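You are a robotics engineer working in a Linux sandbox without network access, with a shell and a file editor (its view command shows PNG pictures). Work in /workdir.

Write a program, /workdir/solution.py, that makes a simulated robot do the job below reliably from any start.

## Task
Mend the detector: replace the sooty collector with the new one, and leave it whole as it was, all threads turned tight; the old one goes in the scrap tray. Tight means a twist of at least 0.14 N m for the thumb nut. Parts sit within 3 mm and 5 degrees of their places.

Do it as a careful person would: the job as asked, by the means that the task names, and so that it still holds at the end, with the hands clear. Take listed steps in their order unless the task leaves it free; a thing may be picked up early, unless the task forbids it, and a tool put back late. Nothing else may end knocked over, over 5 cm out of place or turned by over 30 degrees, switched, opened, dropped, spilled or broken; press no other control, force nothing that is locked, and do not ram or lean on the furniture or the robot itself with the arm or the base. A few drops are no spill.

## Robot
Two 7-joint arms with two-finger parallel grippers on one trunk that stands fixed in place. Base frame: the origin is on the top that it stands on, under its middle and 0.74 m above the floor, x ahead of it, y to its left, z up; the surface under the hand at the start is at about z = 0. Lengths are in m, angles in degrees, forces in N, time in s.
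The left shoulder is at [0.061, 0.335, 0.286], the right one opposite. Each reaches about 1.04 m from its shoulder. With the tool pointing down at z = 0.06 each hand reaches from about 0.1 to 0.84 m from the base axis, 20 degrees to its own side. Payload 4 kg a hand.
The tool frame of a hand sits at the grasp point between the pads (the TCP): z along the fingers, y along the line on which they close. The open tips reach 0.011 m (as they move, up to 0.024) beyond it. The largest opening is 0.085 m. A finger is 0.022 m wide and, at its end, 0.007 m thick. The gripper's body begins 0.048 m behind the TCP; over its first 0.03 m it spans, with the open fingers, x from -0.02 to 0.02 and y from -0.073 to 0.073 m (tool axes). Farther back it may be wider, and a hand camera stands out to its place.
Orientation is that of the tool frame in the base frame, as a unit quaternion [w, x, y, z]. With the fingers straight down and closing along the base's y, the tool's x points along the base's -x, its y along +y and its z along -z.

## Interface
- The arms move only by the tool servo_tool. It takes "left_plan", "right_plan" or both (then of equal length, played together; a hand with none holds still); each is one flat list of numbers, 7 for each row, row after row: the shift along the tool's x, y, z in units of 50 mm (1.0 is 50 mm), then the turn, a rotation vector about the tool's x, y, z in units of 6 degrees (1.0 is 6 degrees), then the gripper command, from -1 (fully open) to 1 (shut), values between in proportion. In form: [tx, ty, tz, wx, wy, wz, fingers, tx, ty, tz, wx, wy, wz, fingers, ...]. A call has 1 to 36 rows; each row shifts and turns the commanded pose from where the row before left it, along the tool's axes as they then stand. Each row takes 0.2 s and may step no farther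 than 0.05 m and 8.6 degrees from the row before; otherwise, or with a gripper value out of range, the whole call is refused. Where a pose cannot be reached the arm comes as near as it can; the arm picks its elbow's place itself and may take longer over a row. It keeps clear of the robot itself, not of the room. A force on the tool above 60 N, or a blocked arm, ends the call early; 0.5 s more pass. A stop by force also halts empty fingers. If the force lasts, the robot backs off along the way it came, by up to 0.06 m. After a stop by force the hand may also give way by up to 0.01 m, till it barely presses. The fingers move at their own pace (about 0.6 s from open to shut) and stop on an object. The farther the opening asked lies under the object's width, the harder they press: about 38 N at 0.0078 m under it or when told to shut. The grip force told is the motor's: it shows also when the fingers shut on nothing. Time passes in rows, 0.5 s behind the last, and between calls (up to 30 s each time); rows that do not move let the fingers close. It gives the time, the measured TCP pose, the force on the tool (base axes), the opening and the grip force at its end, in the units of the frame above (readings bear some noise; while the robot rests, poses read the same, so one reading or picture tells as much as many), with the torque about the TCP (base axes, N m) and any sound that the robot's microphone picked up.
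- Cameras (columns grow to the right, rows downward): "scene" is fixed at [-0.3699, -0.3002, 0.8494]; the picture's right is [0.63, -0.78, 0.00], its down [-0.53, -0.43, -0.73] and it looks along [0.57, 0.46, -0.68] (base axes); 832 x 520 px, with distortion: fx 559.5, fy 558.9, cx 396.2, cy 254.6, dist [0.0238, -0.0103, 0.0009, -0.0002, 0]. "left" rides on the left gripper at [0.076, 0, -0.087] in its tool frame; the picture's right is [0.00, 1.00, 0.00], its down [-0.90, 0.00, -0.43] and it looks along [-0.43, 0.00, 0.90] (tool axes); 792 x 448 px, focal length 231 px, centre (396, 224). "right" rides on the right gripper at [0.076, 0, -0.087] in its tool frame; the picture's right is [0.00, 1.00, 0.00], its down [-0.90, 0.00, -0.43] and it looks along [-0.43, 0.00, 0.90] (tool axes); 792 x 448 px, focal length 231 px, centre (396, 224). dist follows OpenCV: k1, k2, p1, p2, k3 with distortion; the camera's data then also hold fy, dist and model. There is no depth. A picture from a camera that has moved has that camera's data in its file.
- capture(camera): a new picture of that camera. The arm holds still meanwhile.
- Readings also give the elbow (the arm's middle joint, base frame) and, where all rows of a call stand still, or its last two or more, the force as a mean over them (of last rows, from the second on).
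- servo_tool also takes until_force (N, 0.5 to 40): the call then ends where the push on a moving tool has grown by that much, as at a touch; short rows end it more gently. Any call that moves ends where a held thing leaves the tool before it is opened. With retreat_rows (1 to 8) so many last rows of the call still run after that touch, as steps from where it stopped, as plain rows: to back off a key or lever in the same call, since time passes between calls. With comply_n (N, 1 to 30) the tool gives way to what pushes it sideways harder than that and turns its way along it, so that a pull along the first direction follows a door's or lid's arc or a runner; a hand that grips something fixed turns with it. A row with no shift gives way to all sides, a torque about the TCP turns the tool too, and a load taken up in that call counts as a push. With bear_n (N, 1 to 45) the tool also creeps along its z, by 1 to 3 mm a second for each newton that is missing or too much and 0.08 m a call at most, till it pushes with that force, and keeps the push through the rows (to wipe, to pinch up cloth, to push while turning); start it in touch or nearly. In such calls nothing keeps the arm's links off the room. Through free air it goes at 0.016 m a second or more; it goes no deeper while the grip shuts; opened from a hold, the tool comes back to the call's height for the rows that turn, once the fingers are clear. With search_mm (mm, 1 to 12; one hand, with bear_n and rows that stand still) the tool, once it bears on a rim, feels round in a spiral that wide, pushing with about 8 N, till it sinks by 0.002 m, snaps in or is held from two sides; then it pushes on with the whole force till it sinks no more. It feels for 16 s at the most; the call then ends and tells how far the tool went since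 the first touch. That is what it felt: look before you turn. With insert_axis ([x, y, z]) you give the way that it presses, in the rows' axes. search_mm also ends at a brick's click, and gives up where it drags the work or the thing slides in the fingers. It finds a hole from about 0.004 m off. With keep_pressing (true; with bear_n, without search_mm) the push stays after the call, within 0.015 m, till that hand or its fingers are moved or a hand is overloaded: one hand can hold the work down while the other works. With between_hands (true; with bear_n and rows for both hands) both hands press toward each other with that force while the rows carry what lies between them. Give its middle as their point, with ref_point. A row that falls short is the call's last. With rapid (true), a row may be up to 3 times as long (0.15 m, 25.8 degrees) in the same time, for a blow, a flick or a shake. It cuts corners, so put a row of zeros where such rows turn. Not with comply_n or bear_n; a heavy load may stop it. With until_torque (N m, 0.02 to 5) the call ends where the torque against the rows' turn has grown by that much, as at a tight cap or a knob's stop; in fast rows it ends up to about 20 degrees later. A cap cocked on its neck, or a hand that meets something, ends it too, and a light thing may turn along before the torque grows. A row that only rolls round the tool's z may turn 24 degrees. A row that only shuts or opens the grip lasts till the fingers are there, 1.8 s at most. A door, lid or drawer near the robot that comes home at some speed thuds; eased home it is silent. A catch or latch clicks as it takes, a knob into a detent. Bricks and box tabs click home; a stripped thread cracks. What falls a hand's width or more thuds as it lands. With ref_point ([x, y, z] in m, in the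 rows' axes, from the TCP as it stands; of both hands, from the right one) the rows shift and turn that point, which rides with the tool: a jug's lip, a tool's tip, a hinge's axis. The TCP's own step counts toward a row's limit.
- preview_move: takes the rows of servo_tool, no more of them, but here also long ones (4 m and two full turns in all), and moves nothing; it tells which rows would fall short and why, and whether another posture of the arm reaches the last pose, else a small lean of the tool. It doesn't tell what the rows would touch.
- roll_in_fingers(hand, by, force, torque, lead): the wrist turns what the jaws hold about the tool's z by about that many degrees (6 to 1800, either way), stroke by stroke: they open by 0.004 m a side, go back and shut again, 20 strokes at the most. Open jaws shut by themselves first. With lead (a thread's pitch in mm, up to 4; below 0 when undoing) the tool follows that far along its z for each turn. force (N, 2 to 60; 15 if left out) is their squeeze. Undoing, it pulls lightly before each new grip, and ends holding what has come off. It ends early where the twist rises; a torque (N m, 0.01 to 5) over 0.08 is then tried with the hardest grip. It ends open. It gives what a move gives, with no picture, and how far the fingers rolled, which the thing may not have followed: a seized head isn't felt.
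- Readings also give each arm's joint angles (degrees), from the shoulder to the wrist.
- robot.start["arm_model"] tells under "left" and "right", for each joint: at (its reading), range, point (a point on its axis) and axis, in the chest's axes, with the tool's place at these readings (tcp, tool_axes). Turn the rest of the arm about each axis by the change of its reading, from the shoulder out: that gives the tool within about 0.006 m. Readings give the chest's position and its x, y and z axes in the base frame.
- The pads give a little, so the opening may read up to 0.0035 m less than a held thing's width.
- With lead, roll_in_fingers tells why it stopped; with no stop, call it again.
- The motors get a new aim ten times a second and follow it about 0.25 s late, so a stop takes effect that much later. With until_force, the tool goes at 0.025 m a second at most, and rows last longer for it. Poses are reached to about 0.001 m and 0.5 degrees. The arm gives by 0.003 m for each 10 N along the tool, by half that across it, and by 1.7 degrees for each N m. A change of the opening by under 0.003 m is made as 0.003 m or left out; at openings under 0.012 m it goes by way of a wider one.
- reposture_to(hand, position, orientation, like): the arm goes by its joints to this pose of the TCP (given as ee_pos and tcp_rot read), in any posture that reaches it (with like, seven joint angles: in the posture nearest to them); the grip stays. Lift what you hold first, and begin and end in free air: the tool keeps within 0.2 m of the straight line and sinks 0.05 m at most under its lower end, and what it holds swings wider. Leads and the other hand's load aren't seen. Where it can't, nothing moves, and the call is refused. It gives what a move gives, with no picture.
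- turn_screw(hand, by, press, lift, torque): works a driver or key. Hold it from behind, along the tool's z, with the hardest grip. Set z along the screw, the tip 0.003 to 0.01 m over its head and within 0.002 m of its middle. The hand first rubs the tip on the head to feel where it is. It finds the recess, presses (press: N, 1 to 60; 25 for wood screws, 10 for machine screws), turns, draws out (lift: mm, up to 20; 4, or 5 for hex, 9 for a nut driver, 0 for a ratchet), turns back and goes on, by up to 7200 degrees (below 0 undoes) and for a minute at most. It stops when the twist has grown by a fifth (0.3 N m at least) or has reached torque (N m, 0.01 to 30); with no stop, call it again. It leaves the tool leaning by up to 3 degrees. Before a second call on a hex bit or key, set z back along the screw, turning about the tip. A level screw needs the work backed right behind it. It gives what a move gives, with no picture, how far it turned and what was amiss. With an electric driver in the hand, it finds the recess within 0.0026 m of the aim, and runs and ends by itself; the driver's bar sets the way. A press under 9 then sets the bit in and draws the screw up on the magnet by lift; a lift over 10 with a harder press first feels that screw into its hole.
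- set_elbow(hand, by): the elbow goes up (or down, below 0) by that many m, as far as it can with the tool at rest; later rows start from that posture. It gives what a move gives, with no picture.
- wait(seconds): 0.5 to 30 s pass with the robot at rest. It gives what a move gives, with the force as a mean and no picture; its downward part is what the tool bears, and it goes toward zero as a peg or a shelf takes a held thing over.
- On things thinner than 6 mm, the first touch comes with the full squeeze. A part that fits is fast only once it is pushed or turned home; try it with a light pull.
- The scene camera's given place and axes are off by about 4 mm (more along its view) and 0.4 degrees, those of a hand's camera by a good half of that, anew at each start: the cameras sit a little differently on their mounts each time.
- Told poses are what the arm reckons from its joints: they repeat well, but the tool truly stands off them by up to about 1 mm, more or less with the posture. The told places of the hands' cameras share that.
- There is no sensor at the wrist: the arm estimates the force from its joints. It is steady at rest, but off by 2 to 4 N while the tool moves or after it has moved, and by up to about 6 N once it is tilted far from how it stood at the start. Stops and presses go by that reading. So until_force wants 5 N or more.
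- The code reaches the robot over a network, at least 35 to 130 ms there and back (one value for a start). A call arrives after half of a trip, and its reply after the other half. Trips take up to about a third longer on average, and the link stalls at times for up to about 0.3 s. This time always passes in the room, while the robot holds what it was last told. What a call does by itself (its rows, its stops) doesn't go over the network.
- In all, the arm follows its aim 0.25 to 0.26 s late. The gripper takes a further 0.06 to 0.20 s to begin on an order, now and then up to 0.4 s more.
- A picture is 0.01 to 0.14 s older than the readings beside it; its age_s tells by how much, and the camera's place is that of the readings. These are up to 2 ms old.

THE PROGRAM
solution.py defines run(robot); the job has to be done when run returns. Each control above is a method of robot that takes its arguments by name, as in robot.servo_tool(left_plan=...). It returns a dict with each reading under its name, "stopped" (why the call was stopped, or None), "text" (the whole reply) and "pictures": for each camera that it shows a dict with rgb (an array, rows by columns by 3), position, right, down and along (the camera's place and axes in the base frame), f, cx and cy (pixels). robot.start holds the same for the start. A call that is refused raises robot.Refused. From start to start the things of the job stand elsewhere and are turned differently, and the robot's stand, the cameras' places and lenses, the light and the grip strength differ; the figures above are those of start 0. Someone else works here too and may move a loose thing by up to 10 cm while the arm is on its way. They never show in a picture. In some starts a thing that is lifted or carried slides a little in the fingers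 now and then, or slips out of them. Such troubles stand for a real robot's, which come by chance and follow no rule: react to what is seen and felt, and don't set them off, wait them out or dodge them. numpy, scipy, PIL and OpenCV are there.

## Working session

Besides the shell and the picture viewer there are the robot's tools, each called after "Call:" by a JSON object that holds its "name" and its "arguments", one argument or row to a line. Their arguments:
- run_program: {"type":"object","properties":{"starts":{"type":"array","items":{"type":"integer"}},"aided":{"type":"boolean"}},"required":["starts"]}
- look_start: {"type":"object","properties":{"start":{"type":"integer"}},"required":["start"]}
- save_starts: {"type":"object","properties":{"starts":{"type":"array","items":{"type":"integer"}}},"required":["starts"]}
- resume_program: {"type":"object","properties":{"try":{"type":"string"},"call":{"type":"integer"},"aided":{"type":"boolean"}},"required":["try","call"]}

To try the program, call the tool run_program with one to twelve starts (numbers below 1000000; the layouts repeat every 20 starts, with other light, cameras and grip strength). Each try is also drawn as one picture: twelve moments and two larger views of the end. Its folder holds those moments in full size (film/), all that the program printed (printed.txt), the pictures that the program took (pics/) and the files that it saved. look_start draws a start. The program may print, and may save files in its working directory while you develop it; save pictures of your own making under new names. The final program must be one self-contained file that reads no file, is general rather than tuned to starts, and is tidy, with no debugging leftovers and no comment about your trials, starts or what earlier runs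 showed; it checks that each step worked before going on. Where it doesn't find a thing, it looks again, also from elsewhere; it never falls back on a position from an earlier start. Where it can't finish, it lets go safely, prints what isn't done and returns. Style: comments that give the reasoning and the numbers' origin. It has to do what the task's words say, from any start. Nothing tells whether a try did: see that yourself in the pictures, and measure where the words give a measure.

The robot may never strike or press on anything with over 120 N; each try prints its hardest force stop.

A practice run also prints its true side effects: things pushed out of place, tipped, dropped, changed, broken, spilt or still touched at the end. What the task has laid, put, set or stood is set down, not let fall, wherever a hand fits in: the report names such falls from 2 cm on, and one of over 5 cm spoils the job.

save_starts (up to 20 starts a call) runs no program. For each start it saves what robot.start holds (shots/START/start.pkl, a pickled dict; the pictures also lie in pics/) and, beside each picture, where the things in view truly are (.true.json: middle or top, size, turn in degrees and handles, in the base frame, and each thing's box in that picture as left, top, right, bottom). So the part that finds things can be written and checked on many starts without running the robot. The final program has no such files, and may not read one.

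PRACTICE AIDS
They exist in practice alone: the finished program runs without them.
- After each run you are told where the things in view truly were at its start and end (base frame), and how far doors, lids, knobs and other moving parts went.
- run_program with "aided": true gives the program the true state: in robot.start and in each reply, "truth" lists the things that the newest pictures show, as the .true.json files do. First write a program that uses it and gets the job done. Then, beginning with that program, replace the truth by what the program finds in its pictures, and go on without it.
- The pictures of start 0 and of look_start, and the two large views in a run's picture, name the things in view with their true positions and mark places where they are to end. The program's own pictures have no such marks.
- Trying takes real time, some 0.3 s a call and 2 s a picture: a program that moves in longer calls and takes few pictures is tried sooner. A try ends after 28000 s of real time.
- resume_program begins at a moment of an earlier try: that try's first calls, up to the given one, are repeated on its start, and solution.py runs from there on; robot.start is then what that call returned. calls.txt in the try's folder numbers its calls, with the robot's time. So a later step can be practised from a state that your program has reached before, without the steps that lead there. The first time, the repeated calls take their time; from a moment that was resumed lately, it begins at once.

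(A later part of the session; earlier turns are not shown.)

```bash
cd /workdir; ls; ls dev runs; cat dev/base.py
```

```text
dev
pics
runs
shots
solution.py
start0
dev:
base.py
e1.py
e10.py
e11.py
e12.py
e2.py
e3.py
e4.py
e5.py
e6.py
e7.py
e8.py
e9.py
mont.py

runs:
002_start19
003_start0
004_start0
004_start1
005_start0
006_start0
007_start0
008_start0
009_start0
010_start0
011_start0
012_start0
013_start0
014_start0
import numpy as np, cv2, pickle
from scipy.spatial.transform import Rotation as Rot

def q2R(q): return Rot.from_quat([q[1],q[2],q[3],q[0]]).as_matrix()
def R2q(R):
    q=Rot.from_matrix(R).as_quat(); return [float(q[3]),float(q[0]),float(q[1]),float(q[2])]
def rz(a): return Rot.from_euler('z',a,degrees=True).as_matrix()
def ry(a): return Rot.from_euler('y',a,degrees=True).as_matrix()
def rx(a): return Rot.from_euler('x',a,degrees=True).as_matrix()
DOWN=np.diag([-1.,1.,-1.])
def down(yaw=0,pitch=0): return rz(yaw)@DOWN@ry(pitch)

class Arm:
    def __init__(s,robot,side):
        s.r=robot; s.side=side; s.g=-1.0; s.upd(robot.start); s.sync()
    def sync(s): s.cp=s.p.copy(); s.cR=s.R.copy()
    def upd(s,o):
        s.o=o
        if s.side+'_ee_pos' in o:
            s.p=np.array(o[s.side+'_ee_pos']); s.R=q2R(o[s.side+'_tcp_rot'])
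        return o
    def rows(s,p,R,g=None,step=0.045,astep=8.0,n=None):
        g=s.g if g is None else g
        p=np.array(p,float)
        rv=Rot.from_matrix(s.cR.T@R).as_rotvec()
        if n is None: n=max(1,int(np.ceil(max(np.linalg.norm(p-s.cp)/step,np.degrees(np.linalg.norm(rv))/astep))))
        out=[];Rc=s.cR
        for i in range(n):
            out.append(list(Rc.T@(p-s.cp)/n/0.05)+list(np.degrees(rv)/n/6)+[g])
            Rc=Rc@Rot.from_rotvec(rv/n).as_matrix()
        return out
    def servo(s,rows,**k):
        s.g=rows[-1][6]
        for i in range(0,len(rows),36):
            o=s.upd(s.r.servo_tool(**{s.side+'_plan':[float(x) for r in rows[i:i+36] for x in r]},**k))
            for r in rows[i:i+36]:
                s.cp=s.cp+s.cR@np.array(r[:3])*0.05; s.cR=s.cR@Rot.from_rotvec(np.radians(np.array(r[3:6])*6)).as_matrix()
            if o['stopped'] or 'bear_n' in k:
                d=s.cR[:,2]; s.cp=s.cp+d*(d@(s.p-s.cp))
                if np.linalg.norm(s.cp-s.p)>0.004 or np.linalg.norm(Rot.from_matrix(s.R.T@s.cR).as_rotvec())>0.04: s.sync()
                break
        return o
    def go(s,p,R=None,g=None,step=0.045,quiet=False,astep=8.0,**k):
        R=s.cR if R is None else R
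        o=s.servo(s.rows(p,R,g,step,astep),**k)
        e=np.degrees(np.linalg.norm(Rot.from_matrix(s.R.T@R).as_rotvec()))
        if not quiet: print('go',np.round(p,4),'err',np.round((s.p-p)*1000,1),round(e,1),'F',o[s.side+'_ft_force'],'t',o['time_s'],(o['stopped'] or '')[:60])
        return o
    def preview(s,p,R):
        rows=s.rows(p,R)
        return s.r.preview_move(**{s.side+'_plan':[float(x) for r in rows for x in r]})
    def cap(s,cam=None):
        o=s.r.capture(camera=cam or s.side); return o['pictures'][cam or s.side]

def show(o,side,tag=''):
    skip=('left','right','chest','time')
    extra=[l for l in o['text'].split('\n') if not l.startswith(skip)]
    print(tag,'t',o.get('time_s'),'p',o.get(side+'_ee_pos'),'q',o.get(side+'_tcp_rot'),'F',o.get(side+'_ft_force'),'M',o.get(side+'_moment'),'w',o.get(side+'_opening'),'gf',o.get(side+'_grip_force'),'stop',o['stopped'],extra)
def truth(o,names=None):
    for t in o.get('truth',[]):
        if t['name'] in ('leaflet','scrap tray'): continue
        if names and not any(n in t['name'] for n in names): continue
        print('   T',t['name'],t.get('centre'),t.get('size'),t.get('yaw'),t.get('tilt'),t.get('foot_top_z'))
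def gcmd(w): return float(np.clip(1-2*w/0.085,-1,1))
```

View /workdir/start0/pics/000_scene.png

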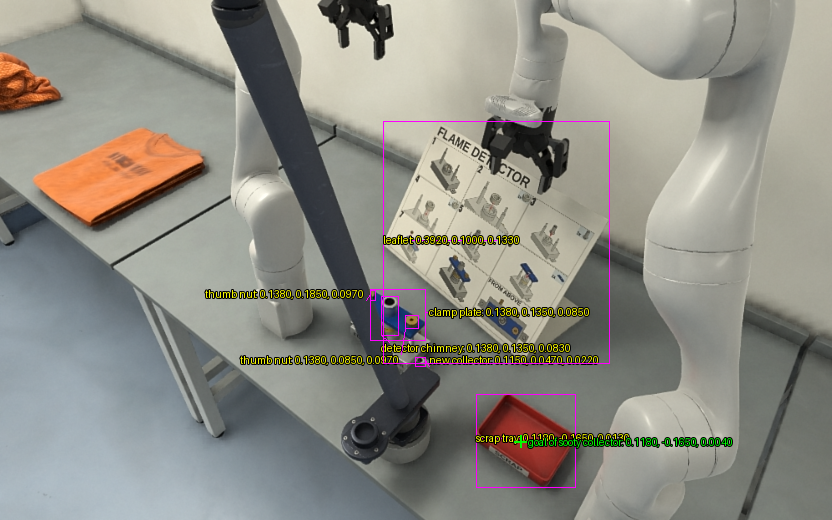

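View /workdir/start0/pics/000_right.png

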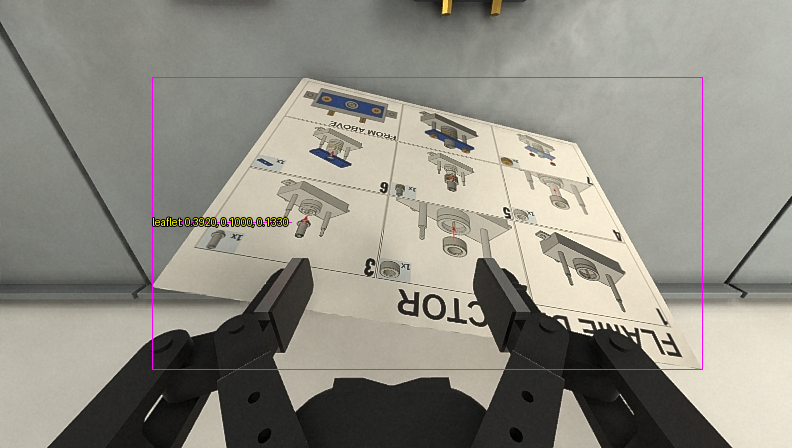

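```bash
cd /workdir; cat dev/mont.py; for r in 003 004 005 007 008 010 011; do for d in runs/${r}_*; do echo $d $(ls $d/pics/*.png | wc -l); done; done; ls runs/003_start0/pics | head -50; cat runs/003_start0/pics/$(ls runs/003_start0/pics | grep json | sed -n 5p)
```

```text
import sys,glob,cv2,numpy as np,os
# usage: mont.py run [cols] [first] [last] [crop x0,y0,x1,y1] [scale]
run=sys.argv[1]; cols=int(sys.argv[2]) if len(sys.argv)>2 else 2
fs=sorted(f for f in glob.glob(f'/workdir/runs/{run}*/pics/*.png') if 'scene' not in f and not os.path.basename(f).startswith('000'))
if len(sys.argv)>4: fs=[f for f in fs if int(sys.argv[3])<=int(os.path.basename(f).split('_')[0])<=int(sys.argv[4])]
ims=[]
for f in fs:
    im=cv2.imread(f)
    if len(sys.argv)>5 and sys.argv[5]!='-':
        b=list(map(int,sys.argv[5].split(','))); im=im[b[1]:b[3],b[0]:b[2]]
    if len(sys.argv)>6: s=float(sys.argv[6]); im=cv2.resize(im,None,fx=s,fy=s,interpolation=cv2.INTER_CUBIC if s>1 else cv2.INTER_AREA)
    im=im.copy(); cv2.putText(im,os.path.basename(f)[:-4],(3,14),0,0.5,(0,255,255),1); ims.append(im)
while len(ims)%cols: ims.append(ims[0]*0)
cv2.imwrite('/tmp/a.png',np.vstack([np.hstack(ims[i:i+cols]) for i in range(0,len(ims),cols)]))
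print(len(fs))
runs/003_start0 11
runs/004_start0 3
runs/004_start1 3
runs/005_start0 13
runs/007_start0 10
runs/008_start0 45
runs/010_start0 10
runs/011_start0 5
000_left.json
000_left.png
000_right.json
000_right.png
000_scene.json
000_scene.png
003_right.json
003_right.png
005_right.json
005_right.png
007_right.json
007_right.png
010_right.json
010_right.png
012_right.json
012_right.png
014_right.json
014_right.png
016_right.json
016_right.png
017_scene.json
017_scene.png
{"position": [0.1957, 0.0192, 0.3345], "right": [0.208, 0.9781, -0.0018], "down": [0.7488, -0.1581, 0.6437], "along": [0.6294, -0.1352, -0.7653], "f": 230.9, "cx": 396.0, "cy": 224.0, "age_s": 0.042}
```

```bash
cd /workdir; cat dev/e2.py; echo ------; cat dev/e7.py
```

```text
def run(robot):
    T={o['name']:o for o in robot.start['truth']}
    c=np.array(T['clamp plate']['centre'])
    far='right' if c[1]>0 else 'left'; near='left' if c[1]>0 else 'right'
    sg=np.sign(c[1])
    for side in (far,near):
        A=Arm(robot,side)
        for nm,dy in (('nutnear',-0.05*sg),('mid',0),('nutfar',0.05*sg)):
            for yaw in range(-180,180,45):
                p=np.array([c[0],c[1]+dy,0.1]); R=down(yaw)
                rows=[]
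                p0,R0=A.p,A.R
                for (pp,RR) in (([0.3,c[1]+dy,0.3],R),([c[0],c[1]+dy,0.22],R),(p,R)):
                    rows+=A.rows(pp,RR,n=1); A.p,A.R=np.array(pp),RR
                A.p,A.R=p0,R0
                try: o=robot.preview_move(**{side+'_plan':[float(x) for r in rows for x in r]}); t=o['text']
                except robot.Refused as e: t='REF '+str(e)
                print(side,nm,yaw,t.replace('\n',' | '))
------
def run(robot):
    A=Arm(robot,'right'); A.g=-1
    c=np.array([0.138,0.135])
    def rel(d,n=1,hold=0):
        p0=A.p.copy(); R0=A.R
        A.servo([list(A.R.T@np.array(d)/1000/0.05/n)+[0,0,0,A.g]]*n+[[0]*6+[A.g]]*hold)
        print('rel',d,n,'moved',np.round((A.p-p0)*1000,1),np.round(np.degrees(Rot.from_matrix(A.R@R0.T).as_rotvec()),2),'at',A.p)
    for d in ([0,0,0],[0.3,0,0],[0.3,0,0],[0.3,0,0],[-0.5,0,0],[0,0.5,0],[0,-1,0],[0,2,0],[0,-2,0],[0,0,3],[0,0,-3],[0,0,10],[0,0,-10],[0,0,10],[0,0,-10]): rel(d)
    for d in ([0,0,30],[0,0,-30],[0,0,30],[0,0,-30]): rel(d,10)
    for d in ([0,0,30],[0,0,-30]): rel(d,2,5)
    p0=A.p.copy(); A.upd(robot.wait(seconds=2)); print('wait',(A.p-p0)*1000)
    for k in range(3):
        A.go([0.16,0.1,0.16],down(-60))
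        for i in range(5): A.go([*c,0.135],down(-90))
```

```bash
cd /workdir; python dev/mont.py 003 2 3 16
```

```text
7
```

View /tmp/a.png

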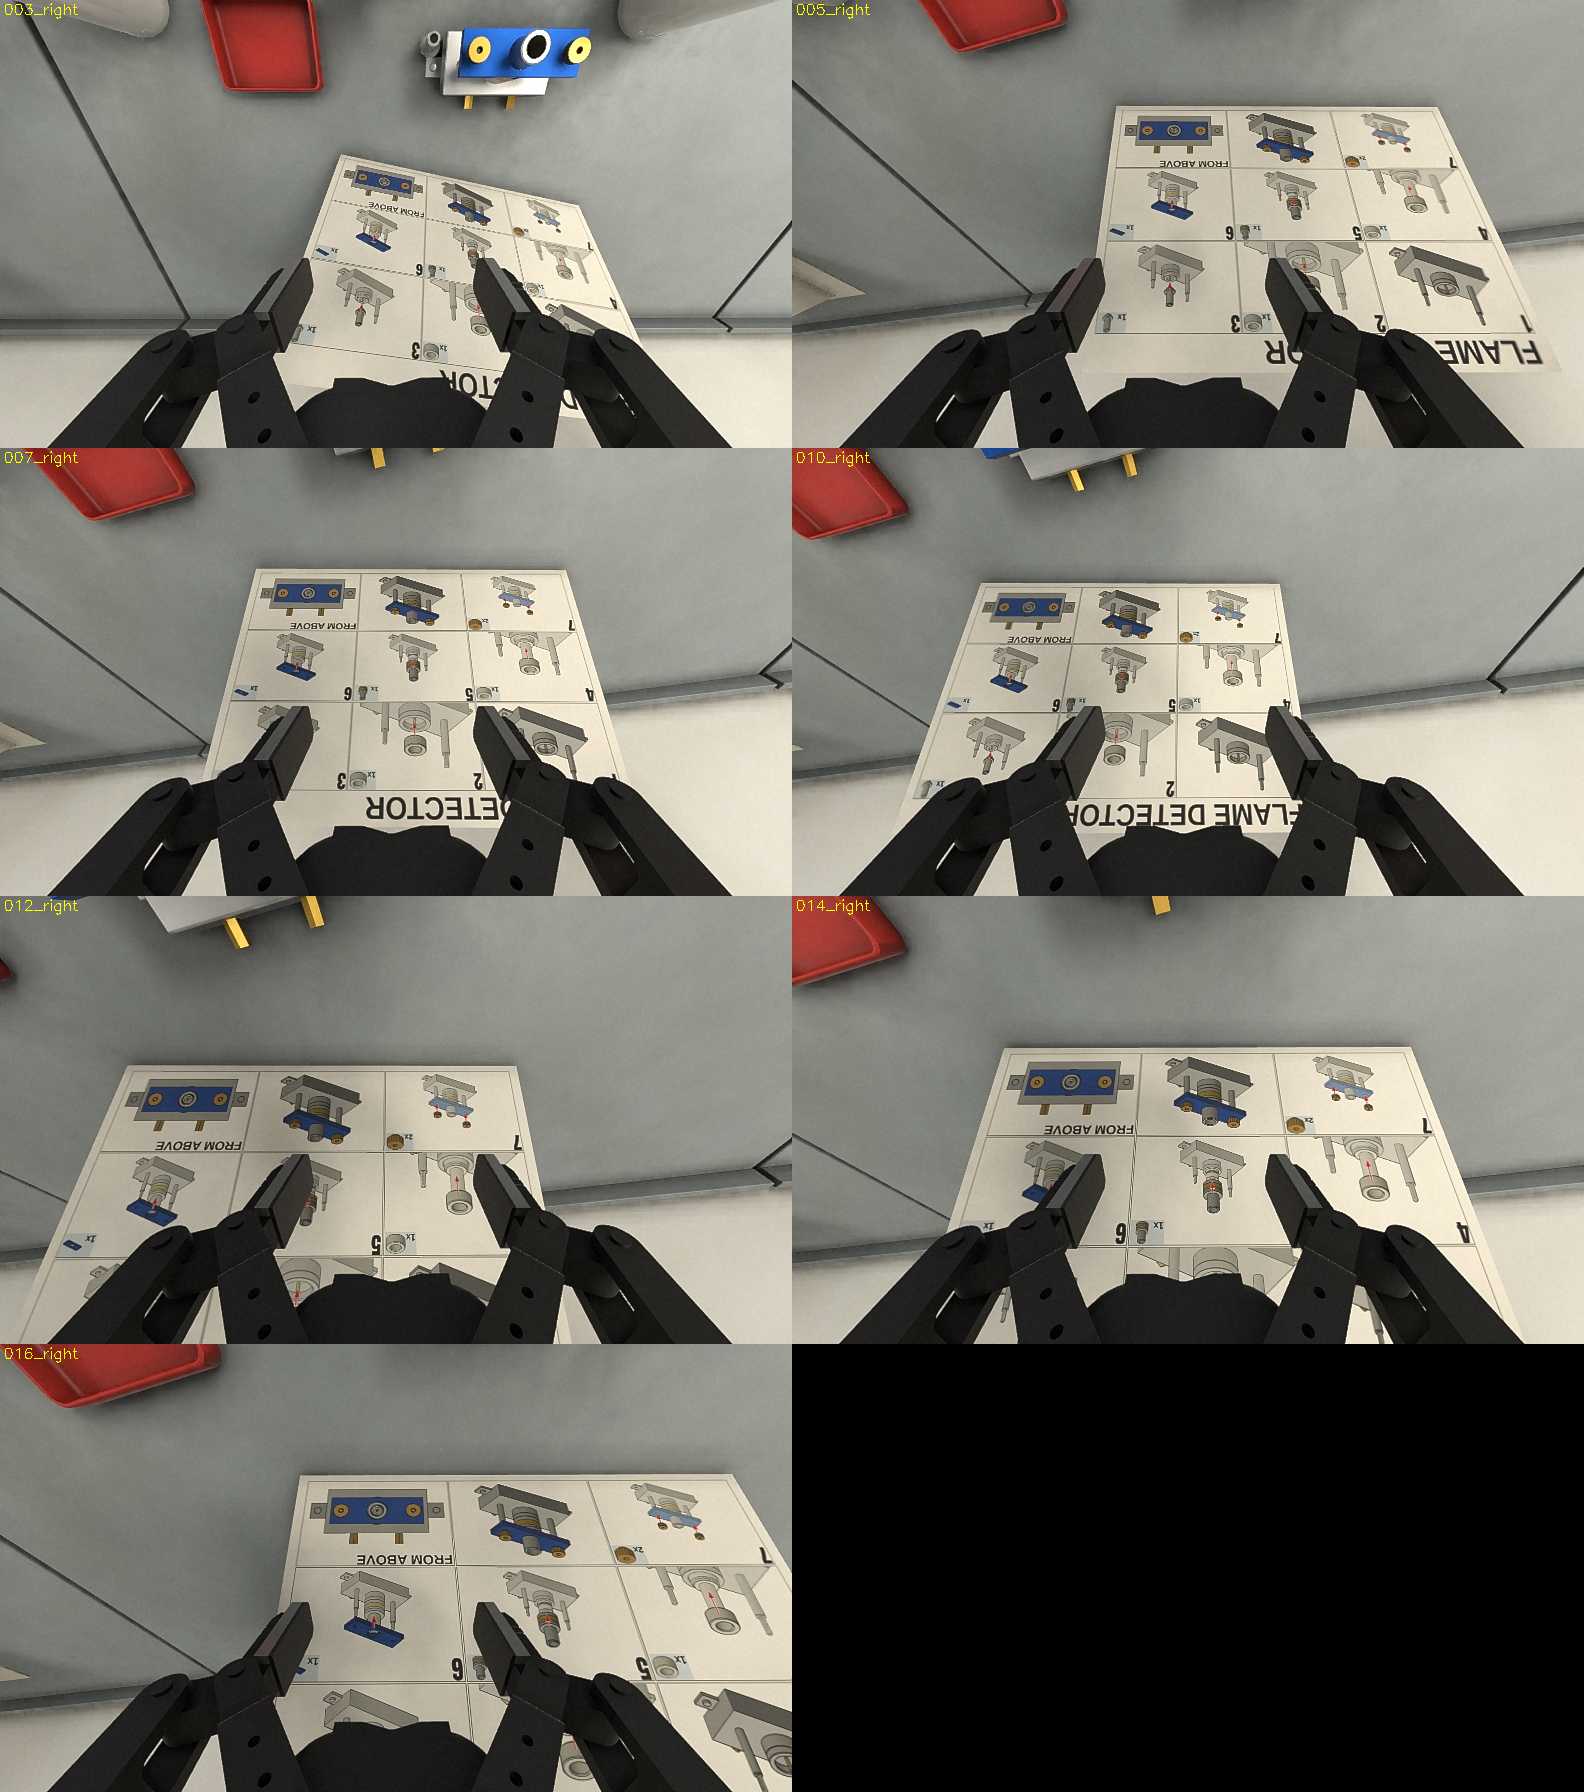

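```bash
cd /workdir; cat dev/e6.py; ls runs/008_start0/pics | grep png | tr '\n' ' '; python dev/mont.py 008 4 0 90 196,60,596,360
```

```text
def run(robot):
    A=Arm(robot,'right'); A.g=-1
    c=np.array([0.138,0.135])
    def S(t=''): show(A.o,'right',t); truth(A.o)
    def grip(g):
        A.servo([[0]*6+[g]]); show(A.o,'right','grip')
    def put(x,y,z,w,yaw,h=0.17):
        A.go([x,y,h],down(yaw)); A.go([x,y,z+0.008],down(yaw))
        A.go([x,y,z-0.008],step=0.002,until_force=6); show(A.o,'right','put')
        grip(gcmd(w)); A.cap(); A.go(A.p+[0,0,0.05]); A.cap()
        d=down(yaw)[:,0]
        A.go(A.p-d*0.06+[0,0,-0.01]); A.cap(); A.go([A.p[0],A.p[1],0.17]); truth(A.o)
    def views():
        A.go([*c,0.15],down(0),g=-1); A.cap()
        A.go([c[0]+0.076,c[1],0.135],down(0)); A.cap()
        A.go([c[0]+0.03,c[1],0.135],down(0)); A.cap()
        A.go([c[0]+0.0,c[1],0.135],down(-90)); A.cap(); S()
    A.go([*c,0.15],down(-90),g=gcmd(0.06)); A.go([*c,0.103],down(-90),step=0.015); A.cap(); grip(1); A.cap()
    A.go([*c,0.125],down(-90),step=0.005); S('plate lifted'); A.cap(); A.go([*c,0.16],down(-90),step=0.01); A.cap()
    put(0.34,-0.22,0.023,0.06,-90)
    views()
    A.go([*c,0.15],down(-90),g=gcmd(0.05)); A.go([*c,0.118],down(-90),step=0.015); A.cap(); grip(1); A.cap()
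    A.go([*c,0.14],down(-90),step=0.005); S('chimney lifted'); A.cap(); A.go([*c,0.18],down(-90),step=0.01); A.cap()
    put(0.26,-0.14,0.068,0.05,0,0.18)
    views()
    T=[t for t in A.o['truth'] if 'insul' in t['name'] or 'ring' in t['name']]
    t=max(T,key=lambda t:t['centre'][2]); z0=t['foot_top_z'][0]
    A.go([*c,0.13],down(-90),g=gcmd(0.045)); A.go([*c,z0+0.026],down(-90),step=0.015); A.cap(); grip(1); A.cap()
    A.go([*c,z0+0.05],down(-90),step=0.005); S('ring lifted'); A.cap(); A.go([*c,0.15],down(-90),step=0.01); A.cap()
    put(0.23,0.04,0.026,0.045,0,0.15)
    views()
    A.go([*c,0.13],down(-90),g=gcmd(0.04)); A.go([*c,0.094],down(-90),step=0.015); A.cap(); grip(1); A.cap()
    A.go([*c,0.12],down(-90),step=0.005); S('coll lifted'); A.cap(); A.go([*c,0.16],down(-90),step=0.01); A.cap()
    put(0.23,0.12,0.046,0.04,0,0.16)
    views()
075_right.png 079_right.png 081_right.png 083_right.png 085_right.png 090_right.png 092_right.png 094_right.png 097_right.png 099_right.png 101_right.png 103_right.png 107_right.png 109_right.png 111_right.png 113_right.png 118_right.png 120_right.png 122_right.png 125_right.png 127_right.png 129_right.png 132_right.png 135_right.png 137_right.png 139_right.png 141_right.png 146_right.png 148_right.png 150_right.png 153_right.png 155_right.png 157_right.png 159_right.png 163_right.png 165_right.png 167_right.png 169_right.png 174_right.png 176_right.png 178_right.png 181_right.png 183_right.png 185_right.png 187_right.png 6
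```

View /tmp/a.png

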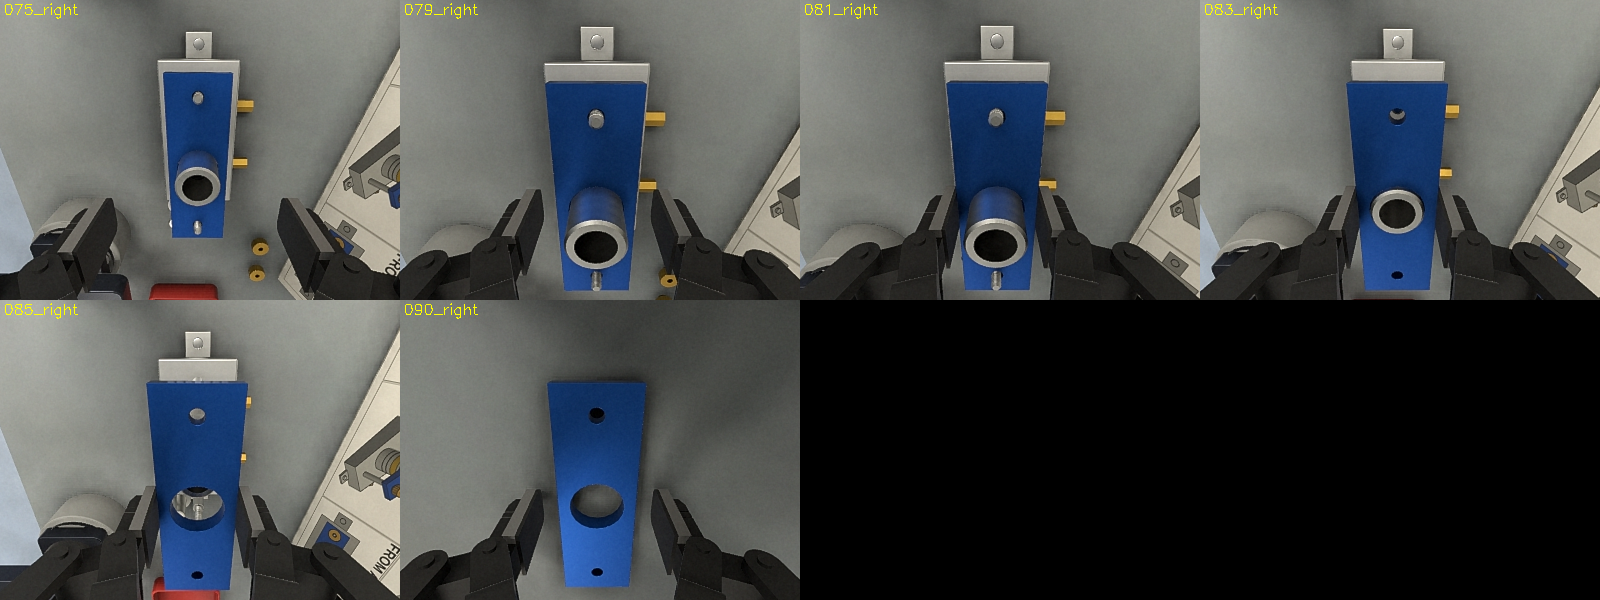

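```bash
cd /workdir; python dev/mont.py 008 6 92 190 266,60,526,330
```

```text
39
```

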